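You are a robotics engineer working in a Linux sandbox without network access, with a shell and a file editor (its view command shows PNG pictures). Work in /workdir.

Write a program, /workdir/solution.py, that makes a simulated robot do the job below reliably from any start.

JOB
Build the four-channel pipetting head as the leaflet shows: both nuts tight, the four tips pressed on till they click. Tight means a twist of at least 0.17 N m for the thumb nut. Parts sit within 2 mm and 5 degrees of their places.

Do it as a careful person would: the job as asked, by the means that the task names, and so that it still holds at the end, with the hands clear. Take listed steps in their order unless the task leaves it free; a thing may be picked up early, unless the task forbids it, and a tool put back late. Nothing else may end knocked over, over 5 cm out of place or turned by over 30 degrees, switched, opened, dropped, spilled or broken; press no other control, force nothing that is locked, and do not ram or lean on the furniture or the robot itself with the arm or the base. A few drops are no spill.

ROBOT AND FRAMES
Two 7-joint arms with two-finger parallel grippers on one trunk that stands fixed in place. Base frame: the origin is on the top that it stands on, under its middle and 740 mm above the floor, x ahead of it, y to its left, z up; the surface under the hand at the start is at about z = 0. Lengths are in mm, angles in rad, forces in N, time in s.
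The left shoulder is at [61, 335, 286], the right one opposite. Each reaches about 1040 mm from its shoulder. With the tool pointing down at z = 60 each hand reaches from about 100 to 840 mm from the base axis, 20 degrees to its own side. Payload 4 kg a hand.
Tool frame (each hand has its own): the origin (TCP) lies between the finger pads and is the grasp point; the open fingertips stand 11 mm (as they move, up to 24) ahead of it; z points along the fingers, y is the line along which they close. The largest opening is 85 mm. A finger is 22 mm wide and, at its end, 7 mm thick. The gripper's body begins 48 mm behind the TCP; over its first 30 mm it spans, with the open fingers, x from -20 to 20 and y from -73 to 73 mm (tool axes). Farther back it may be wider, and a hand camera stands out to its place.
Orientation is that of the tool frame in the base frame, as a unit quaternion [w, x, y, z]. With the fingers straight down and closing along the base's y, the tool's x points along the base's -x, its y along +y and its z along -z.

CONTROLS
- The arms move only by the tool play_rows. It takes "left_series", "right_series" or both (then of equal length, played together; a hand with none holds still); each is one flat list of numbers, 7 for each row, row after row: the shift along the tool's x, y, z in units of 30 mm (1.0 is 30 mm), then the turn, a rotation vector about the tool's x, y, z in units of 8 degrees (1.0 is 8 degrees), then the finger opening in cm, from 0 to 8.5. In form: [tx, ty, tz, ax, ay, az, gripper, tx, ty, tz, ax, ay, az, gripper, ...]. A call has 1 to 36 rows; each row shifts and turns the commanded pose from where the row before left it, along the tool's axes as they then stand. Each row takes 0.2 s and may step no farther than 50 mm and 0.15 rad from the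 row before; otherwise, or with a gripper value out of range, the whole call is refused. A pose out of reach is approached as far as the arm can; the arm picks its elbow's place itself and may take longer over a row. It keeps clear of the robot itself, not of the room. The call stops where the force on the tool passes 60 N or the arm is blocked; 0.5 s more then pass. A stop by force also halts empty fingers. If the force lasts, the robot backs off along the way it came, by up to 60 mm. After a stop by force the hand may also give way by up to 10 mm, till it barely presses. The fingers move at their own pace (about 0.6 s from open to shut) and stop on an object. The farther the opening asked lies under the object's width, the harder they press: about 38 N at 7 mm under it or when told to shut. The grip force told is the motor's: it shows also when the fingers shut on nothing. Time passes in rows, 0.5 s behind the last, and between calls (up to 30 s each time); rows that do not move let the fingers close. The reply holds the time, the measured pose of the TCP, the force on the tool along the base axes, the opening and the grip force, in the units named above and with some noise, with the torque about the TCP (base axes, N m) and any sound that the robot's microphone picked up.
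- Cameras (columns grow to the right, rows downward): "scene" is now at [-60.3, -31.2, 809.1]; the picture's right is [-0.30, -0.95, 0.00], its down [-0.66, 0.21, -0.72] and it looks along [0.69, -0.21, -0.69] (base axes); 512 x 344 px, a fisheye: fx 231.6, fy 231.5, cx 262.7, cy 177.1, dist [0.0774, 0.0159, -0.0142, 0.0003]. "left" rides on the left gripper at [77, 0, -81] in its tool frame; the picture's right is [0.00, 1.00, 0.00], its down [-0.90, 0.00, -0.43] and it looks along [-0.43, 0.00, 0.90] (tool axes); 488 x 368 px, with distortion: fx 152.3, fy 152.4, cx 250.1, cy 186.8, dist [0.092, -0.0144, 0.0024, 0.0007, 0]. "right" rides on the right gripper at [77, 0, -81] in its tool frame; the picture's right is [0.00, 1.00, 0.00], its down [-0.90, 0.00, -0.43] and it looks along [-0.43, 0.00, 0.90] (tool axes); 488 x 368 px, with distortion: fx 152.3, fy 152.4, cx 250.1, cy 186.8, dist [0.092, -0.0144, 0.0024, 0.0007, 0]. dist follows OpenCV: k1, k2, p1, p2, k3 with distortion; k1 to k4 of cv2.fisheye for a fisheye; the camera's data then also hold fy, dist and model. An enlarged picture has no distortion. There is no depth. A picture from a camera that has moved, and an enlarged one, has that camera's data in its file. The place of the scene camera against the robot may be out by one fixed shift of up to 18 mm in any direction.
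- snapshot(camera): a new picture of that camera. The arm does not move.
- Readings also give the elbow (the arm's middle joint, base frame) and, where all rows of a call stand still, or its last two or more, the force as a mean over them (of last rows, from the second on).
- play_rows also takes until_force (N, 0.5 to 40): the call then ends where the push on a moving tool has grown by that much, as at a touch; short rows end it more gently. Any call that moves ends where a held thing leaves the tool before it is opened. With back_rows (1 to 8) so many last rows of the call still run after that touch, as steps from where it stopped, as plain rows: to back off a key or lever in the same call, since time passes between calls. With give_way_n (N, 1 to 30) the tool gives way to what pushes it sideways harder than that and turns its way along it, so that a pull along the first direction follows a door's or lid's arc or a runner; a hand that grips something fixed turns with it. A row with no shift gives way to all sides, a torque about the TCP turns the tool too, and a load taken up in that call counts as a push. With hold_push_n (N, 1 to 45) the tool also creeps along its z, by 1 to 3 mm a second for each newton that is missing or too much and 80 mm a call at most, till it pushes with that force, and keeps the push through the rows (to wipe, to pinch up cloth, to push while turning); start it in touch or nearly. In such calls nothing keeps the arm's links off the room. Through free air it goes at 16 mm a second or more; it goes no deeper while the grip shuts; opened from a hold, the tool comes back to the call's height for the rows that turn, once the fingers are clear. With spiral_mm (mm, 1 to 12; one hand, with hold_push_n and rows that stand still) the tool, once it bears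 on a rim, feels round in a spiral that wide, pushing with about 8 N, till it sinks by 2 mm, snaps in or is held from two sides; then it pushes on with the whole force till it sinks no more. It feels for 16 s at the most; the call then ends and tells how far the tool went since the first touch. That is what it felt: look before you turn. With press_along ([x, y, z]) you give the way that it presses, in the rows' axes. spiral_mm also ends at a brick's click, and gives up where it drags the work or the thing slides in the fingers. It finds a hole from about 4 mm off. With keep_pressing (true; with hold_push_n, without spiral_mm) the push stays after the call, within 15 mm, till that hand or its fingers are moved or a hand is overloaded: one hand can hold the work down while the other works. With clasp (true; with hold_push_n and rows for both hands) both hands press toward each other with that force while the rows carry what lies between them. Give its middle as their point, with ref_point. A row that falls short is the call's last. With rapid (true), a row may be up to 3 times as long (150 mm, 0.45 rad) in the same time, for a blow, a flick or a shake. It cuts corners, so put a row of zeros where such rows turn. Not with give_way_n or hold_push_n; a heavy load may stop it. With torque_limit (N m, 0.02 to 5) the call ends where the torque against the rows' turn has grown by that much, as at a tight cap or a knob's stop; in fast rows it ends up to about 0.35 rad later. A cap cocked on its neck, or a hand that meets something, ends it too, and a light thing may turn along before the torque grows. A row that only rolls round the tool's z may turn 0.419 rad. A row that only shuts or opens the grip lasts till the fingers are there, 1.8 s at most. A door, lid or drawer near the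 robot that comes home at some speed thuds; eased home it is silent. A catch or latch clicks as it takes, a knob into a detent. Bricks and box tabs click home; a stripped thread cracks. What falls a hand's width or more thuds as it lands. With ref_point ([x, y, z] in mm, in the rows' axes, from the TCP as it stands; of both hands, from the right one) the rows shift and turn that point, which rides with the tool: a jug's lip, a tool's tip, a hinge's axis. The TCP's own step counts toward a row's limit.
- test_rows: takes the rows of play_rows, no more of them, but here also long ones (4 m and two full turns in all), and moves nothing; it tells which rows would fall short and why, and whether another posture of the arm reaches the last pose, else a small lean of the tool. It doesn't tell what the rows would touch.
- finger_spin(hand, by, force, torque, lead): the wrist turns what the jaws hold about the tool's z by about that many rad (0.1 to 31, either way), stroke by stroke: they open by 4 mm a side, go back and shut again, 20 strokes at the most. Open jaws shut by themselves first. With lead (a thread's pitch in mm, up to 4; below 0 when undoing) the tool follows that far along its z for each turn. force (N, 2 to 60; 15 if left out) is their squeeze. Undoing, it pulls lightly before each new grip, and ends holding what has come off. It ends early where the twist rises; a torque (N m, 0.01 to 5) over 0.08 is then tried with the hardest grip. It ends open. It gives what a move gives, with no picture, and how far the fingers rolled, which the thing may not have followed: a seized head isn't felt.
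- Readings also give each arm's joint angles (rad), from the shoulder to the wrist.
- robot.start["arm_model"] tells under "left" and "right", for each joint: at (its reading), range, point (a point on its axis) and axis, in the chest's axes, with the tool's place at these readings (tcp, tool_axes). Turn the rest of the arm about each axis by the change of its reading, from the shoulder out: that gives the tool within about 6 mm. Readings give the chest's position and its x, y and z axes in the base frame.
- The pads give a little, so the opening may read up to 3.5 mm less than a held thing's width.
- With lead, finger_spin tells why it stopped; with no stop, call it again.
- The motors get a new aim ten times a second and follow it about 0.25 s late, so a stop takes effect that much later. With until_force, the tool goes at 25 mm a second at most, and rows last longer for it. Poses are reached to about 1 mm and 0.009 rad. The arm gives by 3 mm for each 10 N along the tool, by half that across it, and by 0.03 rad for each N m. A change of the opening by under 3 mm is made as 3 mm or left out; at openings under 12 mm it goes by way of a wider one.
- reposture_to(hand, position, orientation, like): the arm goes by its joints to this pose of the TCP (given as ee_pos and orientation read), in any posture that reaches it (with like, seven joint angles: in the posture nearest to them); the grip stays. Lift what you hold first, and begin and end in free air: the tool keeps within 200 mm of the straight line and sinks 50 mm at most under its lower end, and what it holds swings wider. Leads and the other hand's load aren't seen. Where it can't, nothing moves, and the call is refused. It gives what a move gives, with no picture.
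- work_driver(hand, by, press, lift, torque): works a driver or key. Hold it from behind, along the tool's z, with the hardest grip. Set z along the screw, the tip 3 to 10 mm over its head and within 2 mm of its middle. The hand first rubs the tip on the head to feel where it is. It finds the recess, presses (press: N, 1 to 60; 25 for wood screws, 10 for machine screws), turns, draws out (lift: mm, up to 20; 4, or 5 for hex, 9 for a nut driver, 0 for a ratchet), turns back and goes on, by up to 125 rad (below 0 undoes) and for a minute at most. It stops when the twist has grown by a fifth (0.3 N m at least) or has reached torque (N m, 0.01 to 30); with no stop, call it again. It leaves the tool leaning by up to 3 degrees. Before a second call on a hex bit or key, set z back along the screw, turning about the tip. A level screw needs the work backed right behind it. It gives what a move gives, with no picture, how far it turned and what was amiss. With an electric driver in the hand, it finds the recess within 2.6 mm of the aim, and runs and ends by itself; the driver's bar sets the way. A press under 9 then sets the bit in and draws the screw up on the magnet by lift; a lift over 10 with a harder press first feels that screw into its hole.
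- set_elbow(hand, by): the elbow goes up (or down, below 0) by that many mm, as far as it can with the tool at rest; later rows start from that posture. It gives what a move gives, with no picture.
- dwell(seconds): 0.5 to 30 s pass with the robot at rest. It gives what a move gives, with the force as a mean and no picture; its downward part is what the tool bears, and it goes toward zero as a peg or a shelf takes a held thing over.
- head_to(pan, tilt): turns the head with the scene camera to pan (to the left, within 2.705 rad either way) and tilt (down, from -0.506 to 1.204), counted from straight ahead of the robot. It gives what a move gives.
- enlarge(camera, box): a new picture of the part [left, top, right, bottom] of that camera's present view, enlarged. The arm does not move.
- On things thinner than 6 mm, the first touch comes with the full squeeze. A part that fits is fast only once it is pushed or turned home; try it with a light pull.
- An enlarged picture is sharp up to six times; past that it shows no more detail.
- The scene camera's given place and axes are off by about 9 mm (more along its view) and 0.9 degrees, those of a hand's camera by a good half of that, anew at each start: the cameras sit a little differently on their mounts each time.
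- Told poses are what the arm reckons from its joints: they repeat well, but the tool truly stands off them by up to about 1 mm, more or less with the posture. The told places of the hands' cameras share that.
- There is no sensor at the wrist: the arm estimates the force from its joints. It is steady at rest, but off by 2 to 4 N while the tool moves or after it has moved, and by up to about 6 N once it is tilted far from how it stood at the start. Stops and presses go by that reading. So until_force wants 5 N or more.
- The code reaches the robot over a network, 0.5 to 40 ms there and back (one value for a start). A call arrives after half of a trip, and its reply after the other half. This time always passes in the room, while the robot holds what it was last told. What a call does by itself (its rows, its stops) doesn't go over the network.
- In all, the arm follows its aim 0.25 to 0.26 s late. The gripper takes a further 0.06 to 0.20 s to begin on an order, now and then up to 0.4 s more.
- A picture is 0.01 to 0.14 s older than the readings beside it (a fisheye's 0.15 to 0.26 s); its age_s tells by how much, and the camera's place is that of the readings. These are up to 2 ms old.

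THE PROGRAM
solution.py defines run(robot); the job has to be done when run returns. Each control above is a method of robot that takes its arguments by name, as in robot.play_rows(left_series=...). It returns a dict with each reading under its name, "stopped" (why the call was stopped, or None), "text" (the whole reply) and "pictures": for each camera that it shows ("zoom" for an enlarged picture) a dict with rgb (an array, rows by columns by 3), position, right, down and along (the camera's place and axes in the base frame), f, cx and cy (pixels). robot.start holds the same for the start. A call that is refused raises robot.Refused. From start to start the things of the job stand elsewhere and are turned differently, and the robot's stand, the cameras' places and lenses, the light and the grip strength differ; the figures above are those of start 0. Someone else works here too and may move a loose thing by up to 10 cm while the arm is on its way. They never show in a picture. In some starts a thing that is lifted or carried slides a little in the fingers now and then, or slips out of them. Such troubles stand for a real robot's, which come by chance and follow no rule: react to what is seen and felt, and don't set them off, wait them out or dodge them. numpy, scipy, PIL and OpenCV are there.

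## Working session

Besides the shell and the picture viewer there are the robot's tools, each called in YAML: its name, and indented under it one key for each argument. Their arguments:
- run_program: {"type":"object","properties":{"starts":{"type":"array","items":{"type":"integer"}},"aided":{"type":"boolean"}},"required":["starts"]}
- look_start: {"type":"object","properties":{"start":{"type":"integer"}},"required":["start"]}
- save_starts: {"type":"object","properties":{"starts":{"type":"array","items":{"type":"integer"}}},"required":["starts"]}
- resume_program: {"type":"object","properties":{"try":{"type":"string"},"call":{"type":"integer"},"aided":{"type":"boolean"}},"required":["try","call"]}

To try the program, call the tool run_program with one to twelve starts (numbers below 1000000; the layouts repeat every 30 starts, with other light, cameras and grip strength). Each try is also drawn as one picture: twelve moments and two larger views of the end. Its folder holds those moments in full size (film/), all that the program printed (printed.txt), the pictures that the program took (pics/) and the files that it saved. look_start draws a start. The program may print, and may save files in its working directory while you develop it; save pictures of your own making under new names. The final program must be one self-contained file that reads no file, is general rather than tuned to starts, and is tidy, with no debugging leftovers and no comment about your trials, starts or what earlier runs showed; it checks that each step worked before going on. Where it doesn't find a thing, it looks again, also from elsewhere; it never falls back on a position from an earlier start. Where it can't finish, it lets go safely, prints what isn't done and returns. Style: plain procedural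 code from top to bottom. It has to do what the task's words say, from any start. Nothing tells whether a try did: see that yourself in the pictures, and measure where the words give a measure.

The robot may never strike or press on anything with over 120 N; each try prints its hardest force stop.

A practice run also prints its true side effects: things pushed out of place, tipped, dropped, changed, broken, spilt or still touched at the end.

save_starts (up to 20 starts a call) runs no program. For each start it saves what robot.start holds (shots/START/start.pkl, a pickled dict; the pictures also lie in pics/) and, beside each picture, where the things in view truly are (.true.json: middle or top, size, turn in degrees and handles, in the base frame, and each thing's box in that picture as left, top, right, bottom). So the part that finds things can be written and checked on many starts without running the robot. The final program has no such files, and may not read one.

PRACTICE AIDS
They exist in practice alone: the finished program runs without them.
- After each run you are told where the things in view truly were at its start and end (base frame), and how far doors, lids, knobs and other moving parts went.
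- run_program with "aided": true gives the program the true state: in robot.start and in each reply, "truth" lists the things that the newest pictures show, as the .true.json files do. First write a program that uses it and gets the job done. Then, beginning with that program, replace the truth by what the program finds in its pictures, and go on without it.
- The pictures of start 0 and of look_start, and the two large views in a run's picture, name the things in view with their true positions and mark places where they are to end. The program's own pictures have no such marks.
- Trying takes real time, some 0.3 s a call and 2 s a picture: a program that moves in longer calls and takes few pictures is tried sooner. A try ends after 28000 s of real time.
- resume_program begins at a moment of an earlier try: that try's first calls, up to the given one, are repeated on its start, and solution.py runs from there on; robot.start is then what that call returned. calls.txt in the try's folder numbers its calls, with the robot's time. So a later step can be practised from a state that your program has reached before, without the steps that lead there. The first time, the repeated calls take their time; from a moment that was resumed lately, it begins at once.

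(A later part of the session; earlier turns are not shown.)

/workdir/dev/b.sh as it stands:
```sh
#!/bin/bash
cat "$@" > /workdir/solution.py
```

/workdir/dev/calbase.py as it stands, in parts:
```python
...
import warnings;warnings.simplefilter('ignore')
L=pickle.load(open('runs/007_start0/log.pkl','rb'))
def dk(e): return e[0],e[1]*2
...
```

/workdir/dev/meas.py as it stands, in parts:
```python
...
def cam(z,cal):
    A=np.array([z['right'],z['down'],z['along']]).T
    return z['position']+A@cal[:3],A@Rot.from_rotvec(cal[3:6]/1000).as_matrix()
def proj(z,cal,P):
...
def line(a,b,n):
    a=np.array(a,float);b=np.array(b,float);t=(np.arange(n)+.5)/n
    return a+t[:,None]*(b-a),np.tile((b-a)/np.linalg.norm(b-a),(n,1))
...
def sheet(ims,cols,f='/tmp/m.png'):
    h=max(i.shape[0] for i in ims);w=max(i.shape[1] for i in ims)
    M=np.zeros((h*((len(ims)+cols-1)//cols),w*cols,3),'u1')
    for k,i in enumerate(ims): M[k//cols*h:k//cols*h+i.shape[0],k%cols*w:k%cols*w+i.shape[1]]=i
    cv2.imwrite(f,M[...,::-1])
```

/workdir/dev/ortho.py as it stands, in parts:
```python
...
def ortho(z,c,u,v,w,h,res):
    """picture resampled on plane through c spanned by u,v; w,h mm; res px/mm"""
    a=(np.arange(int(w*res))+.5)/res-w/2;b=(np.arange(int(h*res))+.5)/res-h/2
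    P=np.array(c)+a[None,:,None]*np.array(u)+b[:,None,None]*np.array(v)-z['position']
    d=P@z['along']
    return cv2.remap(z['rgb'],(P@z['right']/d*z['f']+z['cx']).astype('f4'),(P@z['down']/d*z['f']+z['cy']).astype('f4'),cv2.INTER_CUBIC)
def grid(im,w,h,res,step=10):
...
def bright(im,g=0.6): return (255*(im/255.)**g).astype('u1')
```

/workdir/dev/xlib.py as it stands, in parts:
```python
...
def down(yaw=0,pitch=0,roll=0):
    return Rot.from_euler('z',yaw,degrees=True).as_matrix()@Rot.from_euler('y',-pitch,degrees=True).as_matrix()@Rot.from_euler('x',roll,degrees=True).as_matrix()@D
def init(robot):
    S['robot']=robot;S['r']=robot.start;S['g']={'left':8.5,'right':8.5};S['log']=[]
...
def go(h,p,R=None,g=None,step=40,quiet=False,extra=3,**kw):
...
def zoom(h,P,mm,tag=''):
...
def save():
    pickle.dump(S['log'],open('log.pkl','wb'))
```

View /tmp/m.png

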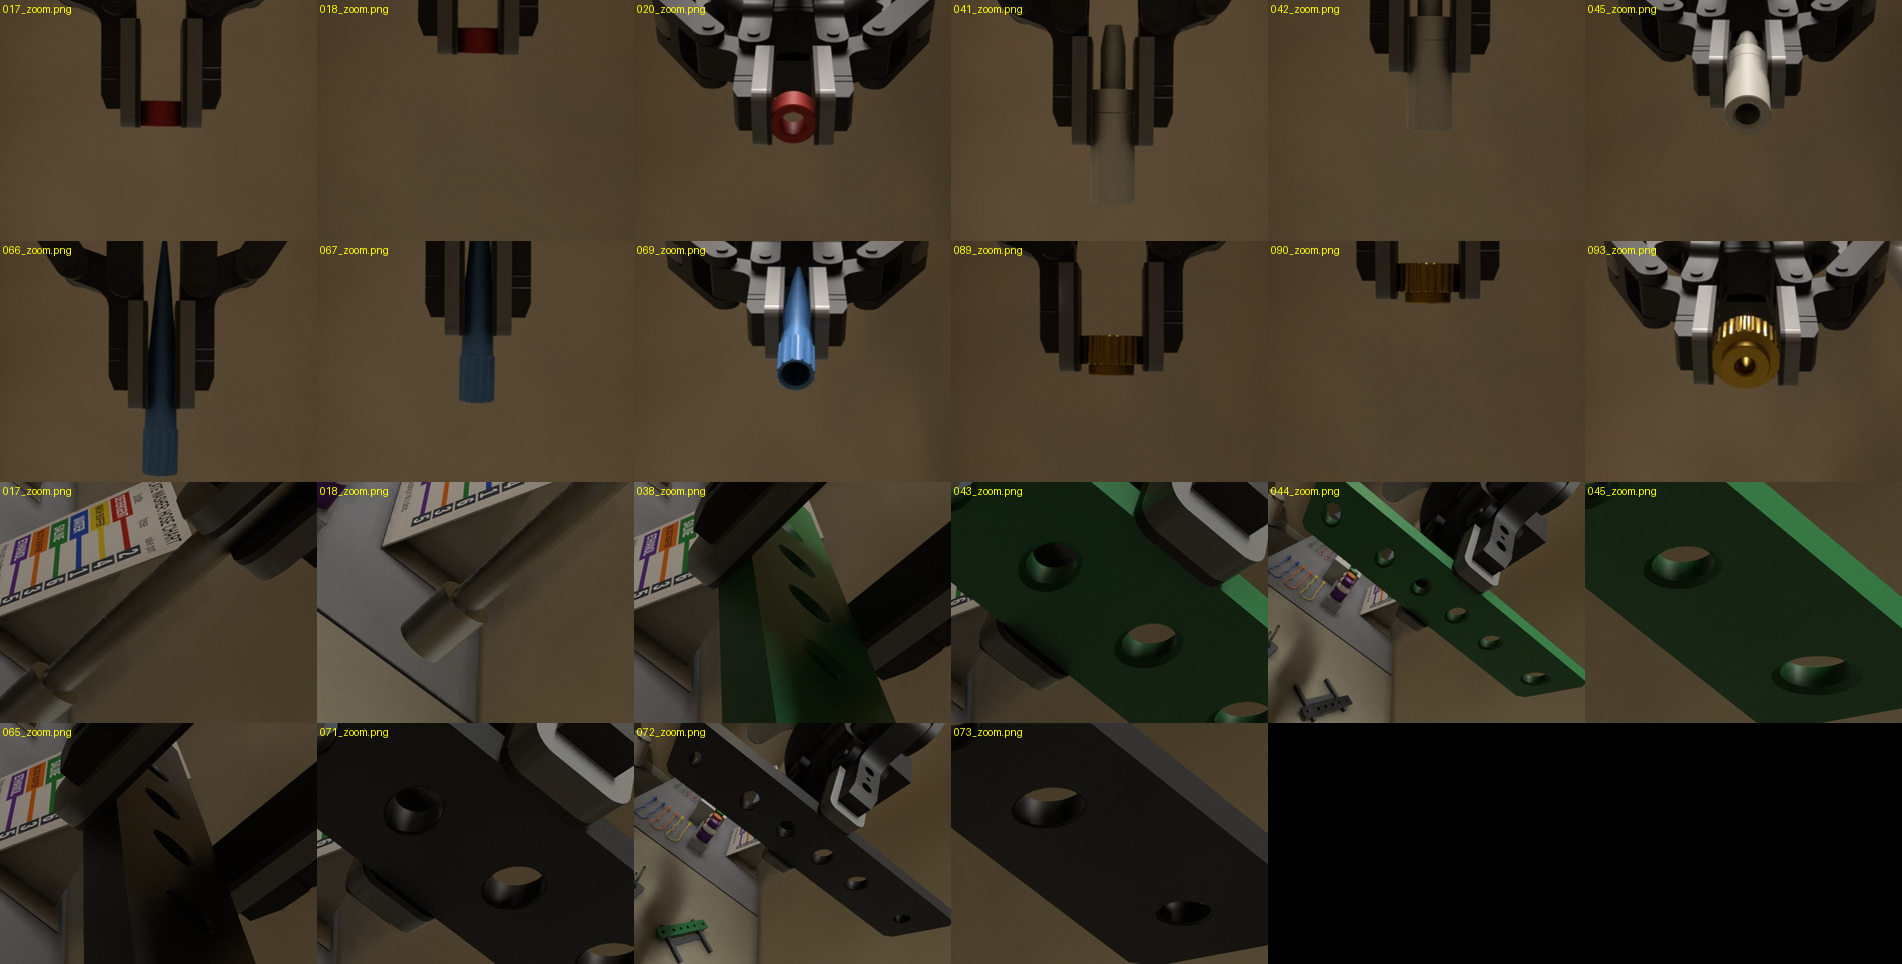

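```bash
cd /workdir; cat > /tmp/a.py <<'E'
import sys;sys.path.insert(0,'dev')
from meas import *;from ortho import *
L=pickle.load(open('runs/009_start0/log.pkl','rb'))+pickle.load(open('runs/010_start0/log.pkl','rb'))
def fix(z):
    c,A=cam(z,np.load(f"dev/cal_{z['hand']}.npy")[12:]);y=dict(z);y.update(position=c,right=A[:,0],down=A[:,1],along=A[:,2]);return y
def g2(im,w,h,res,z0):
    im=im.copy()
    for y in range(-int(h/2),int(h/2)):
        Y=int((y+h/2)*res);cv2.line(im,(0,Y),(10 if (y+z0)%5==0 else 4,Y),(255,255,0),1)
        if (y+z0)%10==0:cv2.putText(im,str(y+z0),(12,Y+4),0,.4,(255,255,0))
    for x in range(-int(w/2),int(w/2)):
        X=int((x+w/2)*res);cv2.line(im,(X,0),(X,10 if x%5==0 else 4),(255,255,0),1)
    return im
ims=[]
for i,z0 in ((0,15),(3,15),(6,15),(9,15),(12,40),(13,50)):
    z=L[i];p,R=z['other'];print(z['tag'],z['open'])
    d=fix(z)['position']-p;u=np.cross(R[:,2],d);u/=np.linalg.norm(u)
    w,h,res=30,90,10
    ims.append(g2(bright(ortho(fix(z),p+R[:,2]*z0,u,R[:,2],w,h,res),.45),w,h,res,z0))
sheet(ims,6)
ims=[]
for i,z0 in ((2,25.5),(5,45),(8,48),(11,26)):
    z=L[i];p,R=z['other']
    w,h,res=30,30,12
    ims.append(g2(bright(ortho(fix(z),p+R[:,2]*z0,R[:,1],R[:,0],w,h,res),.6),w,h,res,0))
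for i in (15,17,19,21):
    z=L[i];p,R=z['other'];print(z['tag'])
    w,h,res=70,30,10
    im=g2(bright(ortho(fix(z),p+R[:,2]*22+R[:,0]*(0 if i in(15,19) else -58),R[:,0],R[:,1],w,h,res),.4),w,h,res,0)
    ims.append(im)
M=np.zeros((960,1440,3),'u1')
for k in range(4): M[:360,k*360:k*360+360]=ims[k]; M[360+k//2*300:660+k//2*300,k%2*720:k%2*720+700]=ims[4+k]
cv2.imwrite('/tmp/m2.png',M[...,::-1])
E
python3 /tmp/a.py
```

```text
ring side (85.2, 15.6)
cyl side (85.2, 15.6)
tip side (85.2, 11.2)
nut side (85.2, 23.6)
piston side (8.0, 85.2)
piston side (8.0, 85.2)
guide plate under
guide plate under
clamp plate under
clamp plate under
```

View /tmp/m.png

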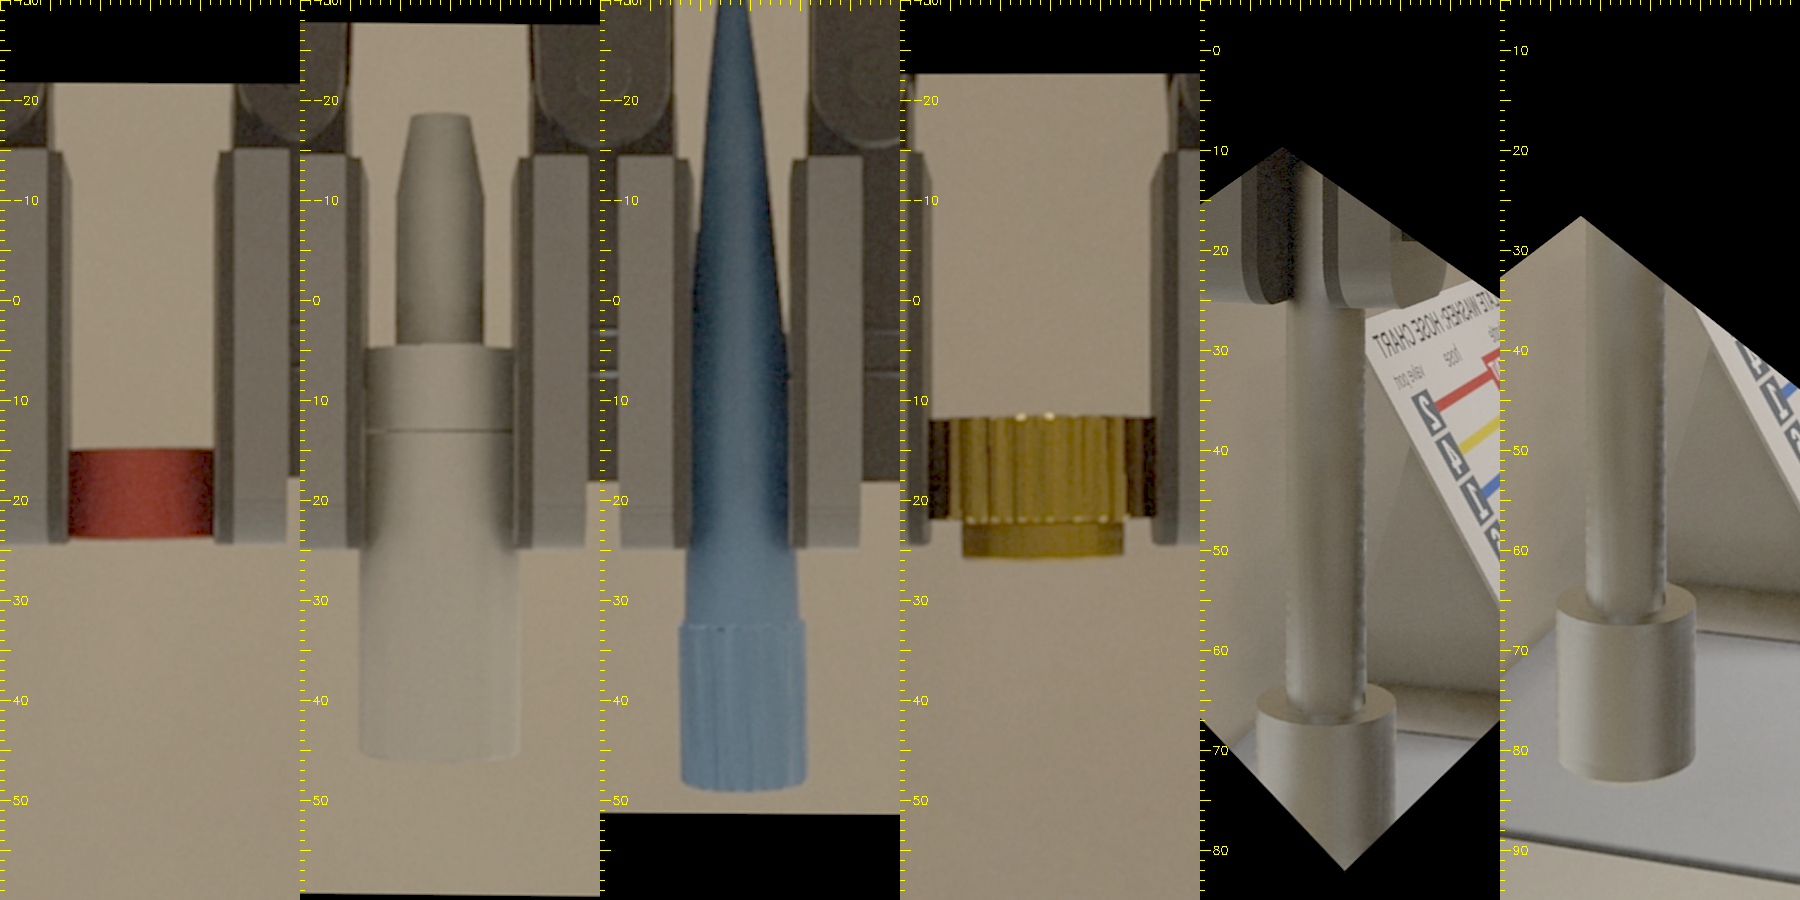

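View /tmp/m2.png

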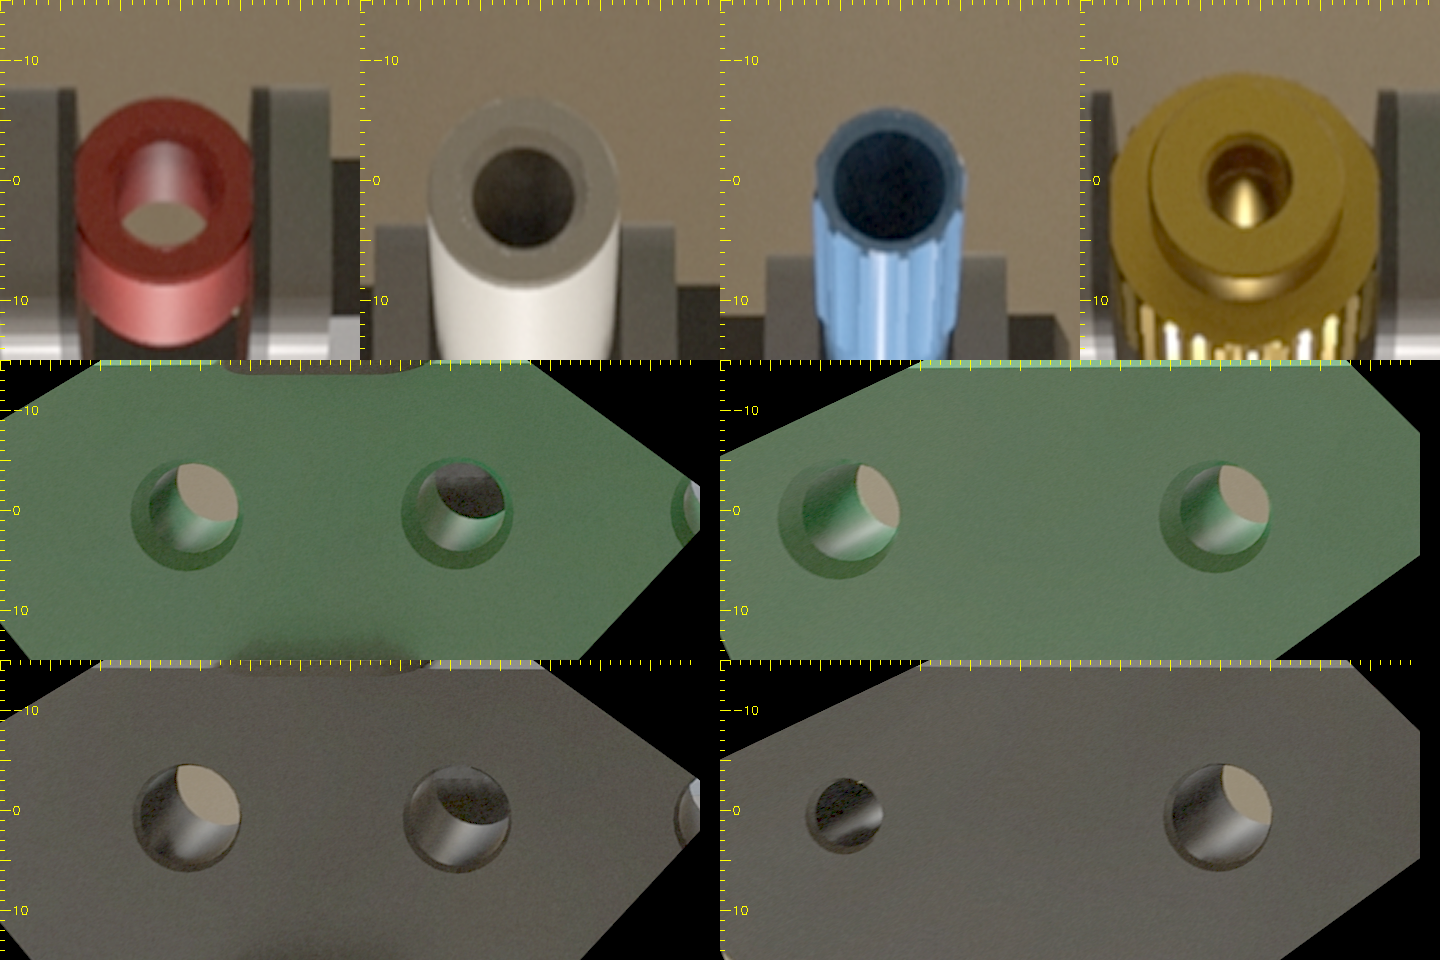

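```bash
cd /workdir
cat > dev/t6.py <<'E'
def run(robot):
    init(robot)
    go('left',[380,330,300],D,quiet=True)
    h='right'
    go(h,[400,-150,300],D,quiet=True)
    go(h,[400,-40,250],D,quiet=True);zoom(h,[560,-50,100],700,'leaf')
    go(h,[400,-40,250],down(0,30),quiet=True);zoom(h,[600,-50,150],700,'leaf')
    go(h,[450,-330,250],down(-20,10),quiet=True);go(h,[450,-330,250],down(20,30),quiet=True);zoom(h,[600,-50,150],700,'leaf')
    go(h,[400,-300,250],down(0),quiet=True);zoom(h,[320,-300,20],260,'tips')
    go(h,[330,-300,170],down(-45),quiet=True);zoom(h,[320,-300,20],260,'tips')
    go(h,[330,-330,170],down(-90),quiet=True);zoom(h,[320,-300,20],260,'tips')
    go(h,[300,-300,170],down(-170),quiet=True);zoom(h,[320,-300,20],260,'tips')
    go(h,[300,-300,150],down(-170,30),quiet=True);zoom(h,[320,-300,40],260,'tips');zoom(h,[345,-277,50],120,'tips')
    go(h,[380,-300,250],down(-90),quiet=True)
    h='left'
    go(h,[330,190,200],D,quiet=True);zoom(h,[260,190,20],260,'pist')
    go(h,[280,190,170],down(80),quiet=True);zoom(h,[260,190,20],260,'pist')
    go(h,[240,190,170],down(170),quiet=True);zoom(h,[260,190,20],260,'pist')
    go(h,[260,190,150],down(170,30),quiet=True);zoom(h,[260,190,20],260,'pist');zoom(h,[283,190,50],130,'pist')
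    go(h,[490,200,150],down(140),quiet=True);zoom(h,[492,205,20],260,'plat')
    go(h,[490,200,150],down(50),quiet=True);zoom(h,[492,205,20],260,'plat')
    go(h,[500,170,150],down(-10),quiet=True);zoom(h,[492,205,20],260,'plat')
    go(h,[380,300,250],down(0),quiet=True)
    save()
E
dev/b.sh dev/xlib.py dev/t6.py
cat > /tmp/a.py <<'E'
import sys;sys.path.insert(0,'dev')
from meas import *;from ortho import *
L=pickle.load(open('runs/007_start0/log.pkl','rb'))
def fix(z):
    c,A=cam(z,np.load(f"dev/cal_{z['hand']}.npy")[12:]);y=dict(z);y.update(position=c,right=A[:,0],down=A[:,1],along=A[:,2]);return y
def g2(im,w,h,res,z0):
    im=im.copy()
    for y in range(-int(h/2),int(h/2)):
        Y=int((y+h/2)*res);cv2.line(im,(0,Y),(10 if (z0-y)%5==0 else 4,Y),(255,255,0),1)
        if (z0-y)%10==0:cv2.putText(im,str(z0-y),(12,Y+4),0,.4,(255,255,0))
    for x in range(-int(w/2),int(w/2)):
        X=int((x+w/2)*res);cv2.line(im,(X,0),(X,10 if x%5==0 else 4),(255,255,0),1)
    return im
ims=[]
for i,s in ((19,-1),(20,-1),(21,1),(22,1),(28+19,-1),(28+20,-1),(28+21,1),(28+22,1)):
    z=L[i];x=np.load(f"dev/cal_{z['hand']}.npy");p=x[:3]+s*78*np.array([np.cos(np.radians(x[3])),np.sin(np.radians(x[3])),0])+[0,0,x[6]-30]
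    d=fix(z)['position']-p;u=np.cross([0,0,1],d);u/=np.linalg.norm(u)
    w,h,res=24,130,8
    ims.append(g2(bright(ortho(fix(z),p+[0,0,85],u,[0,0,-1],w,h,res),.6),w,h,res,85))
sheet(ims,8)
E
python3 /tmp/a.py
```

```text
(no output)
```

run_program:
  starts: [0]
  aided: true

```text
start 0: the program ran to its end; ended at 54 s after 37 calls; force stops 0; side effects: none; picture: runs/011_start0/film.png
truly, at the start (base frame, mm): piston middle [291.0, 253.0, 46.0], turned 83.0 degrees; seal ring middle [282.0, 45.0, 8.0], turned -56.0 degrees; cylinder middle [255.0, -422.0, 32.0], turned -51.0 degrees; piston middle [286.0, 211.0, 46.0], turned 83.0 degrees; seal ring middle [447.0, -59.0, 5.0], turned 108.0 degrees; cylinder middle [418.0, -157.0, 32.0], turned -79.0 degrees; piston middle [281.0, 169.0, 46.0], turned 83.0 degrees; cylinder middle [228.0, -55.0, 32.0], turned -164.0 degrees; piston middle [276.0, 128.0, 46.0], turned 83.0 degrees; seal ring middle [484.0, 47.0, 5.0], turned -108.0 degrees; cylinder middle [456.0, -173.0, 32.0], turned -114.0 degrees; guide plate middle [469.0, 223.0, 18.0], turned -128.0 degrees; clamp plate middle [516.0, 186.0, 18.0], turned -128.0 degrees; pipette tip middle [341.0, -235.0, 54.0], turned 95.0 degrees; pipette tip middle [345.0, -277.0, 54.0], turned 95.0 degrees; pipette tip middle [349.0, -319.0, 54.0], turned 95.0 degrees
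truly, at the end (base frame, mm): piston middle [291.0, 253.0, 46.0], turned 83.0 degrees; seal ring middle [282.0, 45.0, 8.0], turned -56.0 degrees; cylinder middle [255.0, -422.0, 32.0], turned -51.0 degrees; piston middle [286.0, 211.0, 46.0], turned 83.0 degrees; seal ring middle [447.0, -59.0, 5.0], turned 108.0 degrees; cylinder middle [418.0, -157.0, 32.0], turned -79.0 degrees; piston middle [281.0, 169.0, 46.0], turned 83.0 degrees; cylinder middle [228.0, -55.0, 32.0], turned -164.0 degrees; piston middle [276.0, 128.0, 46.0], turned 83.0 degrees; seal ring middle [484.0, 47.0, 5.0], turned -108.0 degrees; cylinder middle [456.0, -173.0, 32.0], turned -114.0 degrees; guide plate middle [469.0, 223.0, 18.0], turned -128.0 degrees; clamp plate middle [516.0, 186.0, 18.0], turned -128.0 degrees; pipette tip middle [341.0, -235.0, 54.0], turned 95.0 degrees; pipette tip middle [345.0, -277.0, 54.0], turned 95.0 degrees; pipette tip middle [349.0, -319.0, 54.0], turned 95.0 degrees
```

View /tmp/m.png

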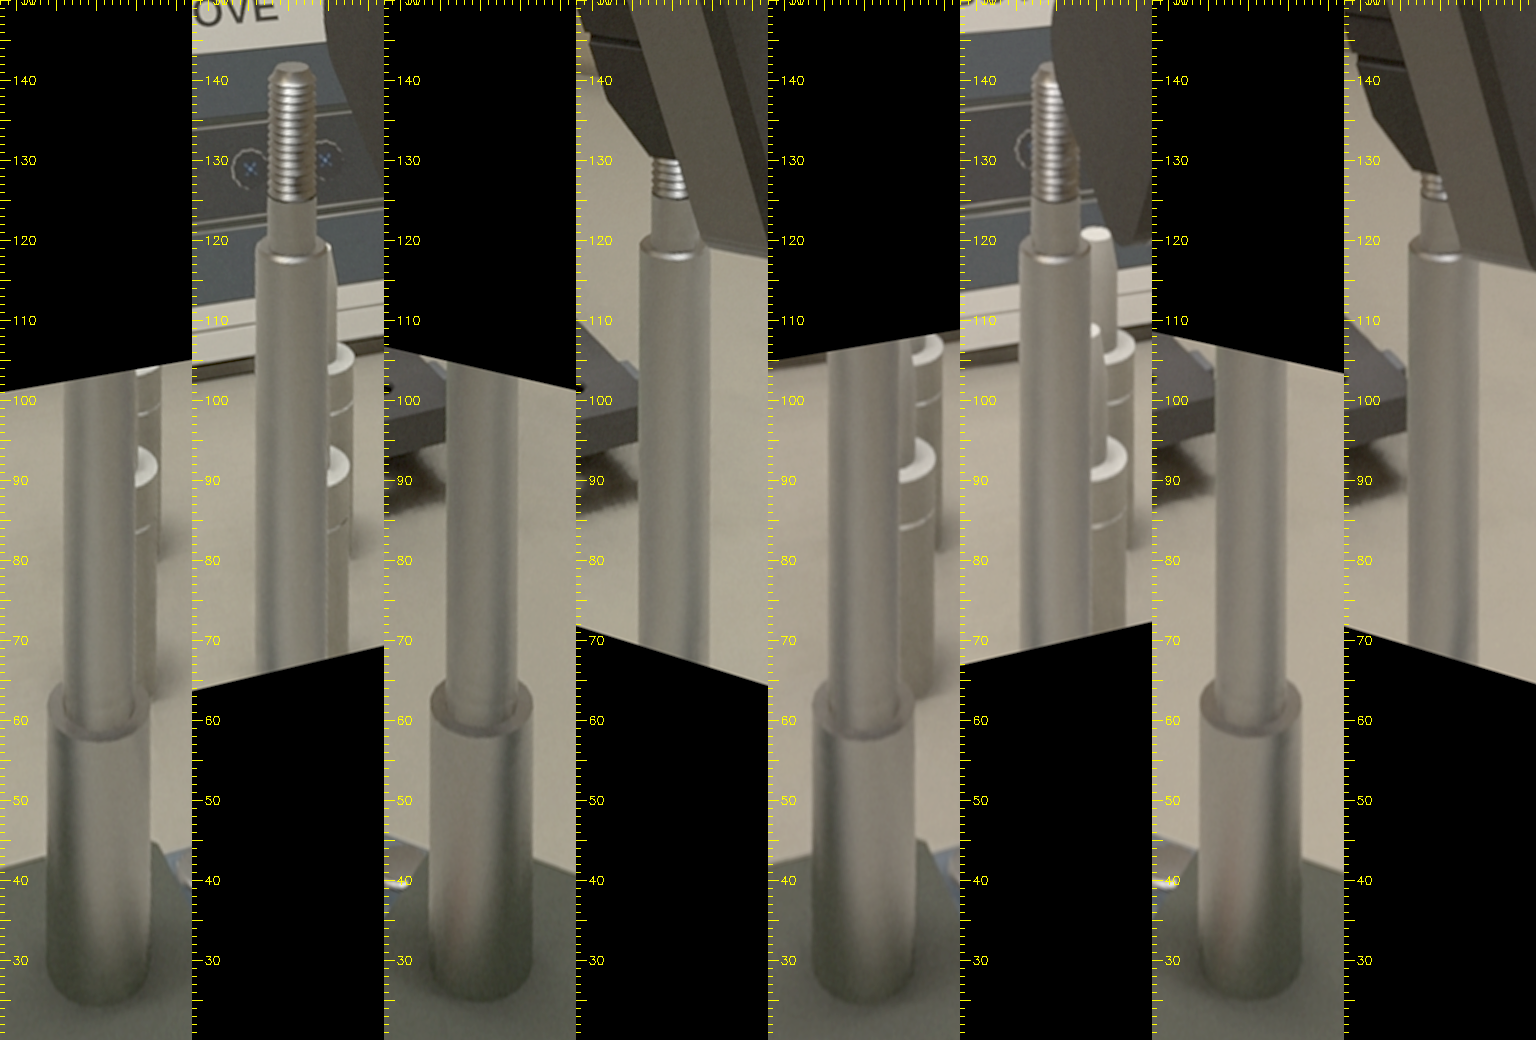

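```bash
cd /workdir
cat > /tmp/a.py <<'E'
import sys;sys.path.insert(0,'dev')
from meas import *;from ortho import *
L=pickle.load(open('runs/011_start0/log.pkl','rb'))
def fix(z):
    c,A=cam(z,np.load(f"dev/cal_{z['hand']}.npy")[12:]);y=dict(z);y.update(position=c,right=A[:,0],down=A[:,1],along=A[:,2]);return y
def uv(a): a=np.radians(a);return np.array([np.cos(a),np.sin(a),0]),np.array([np.sin(a),-np.cos(a),0])
ims=[]
for i,c,a in ((3,[348,-298.3,10.7],95),(6,[348,-298.3,10.7],95),(9,[282.5,190.8,13.3],83),(11,[282.5,190.8,13.3],83),(14,[491.5,205.3,15.3],52),(15,[491.5,205.3,15.3],52)):
    w,h,res=240,220,2.6
    ims.append(grid(bright(ortho(fix(L[i]),c,*uv(a),w,h,res),.6),w,h,res))
sheet(ims,3)
sheet([cv2.resize(bright(L[i]['rgb']),None,fx=1.3,fy=1.3) for i in (0,1,2,7,12,16)],3,'/tmp/m2.png')
E
python3 /tmp/a.py
```

```text
(no output)
```

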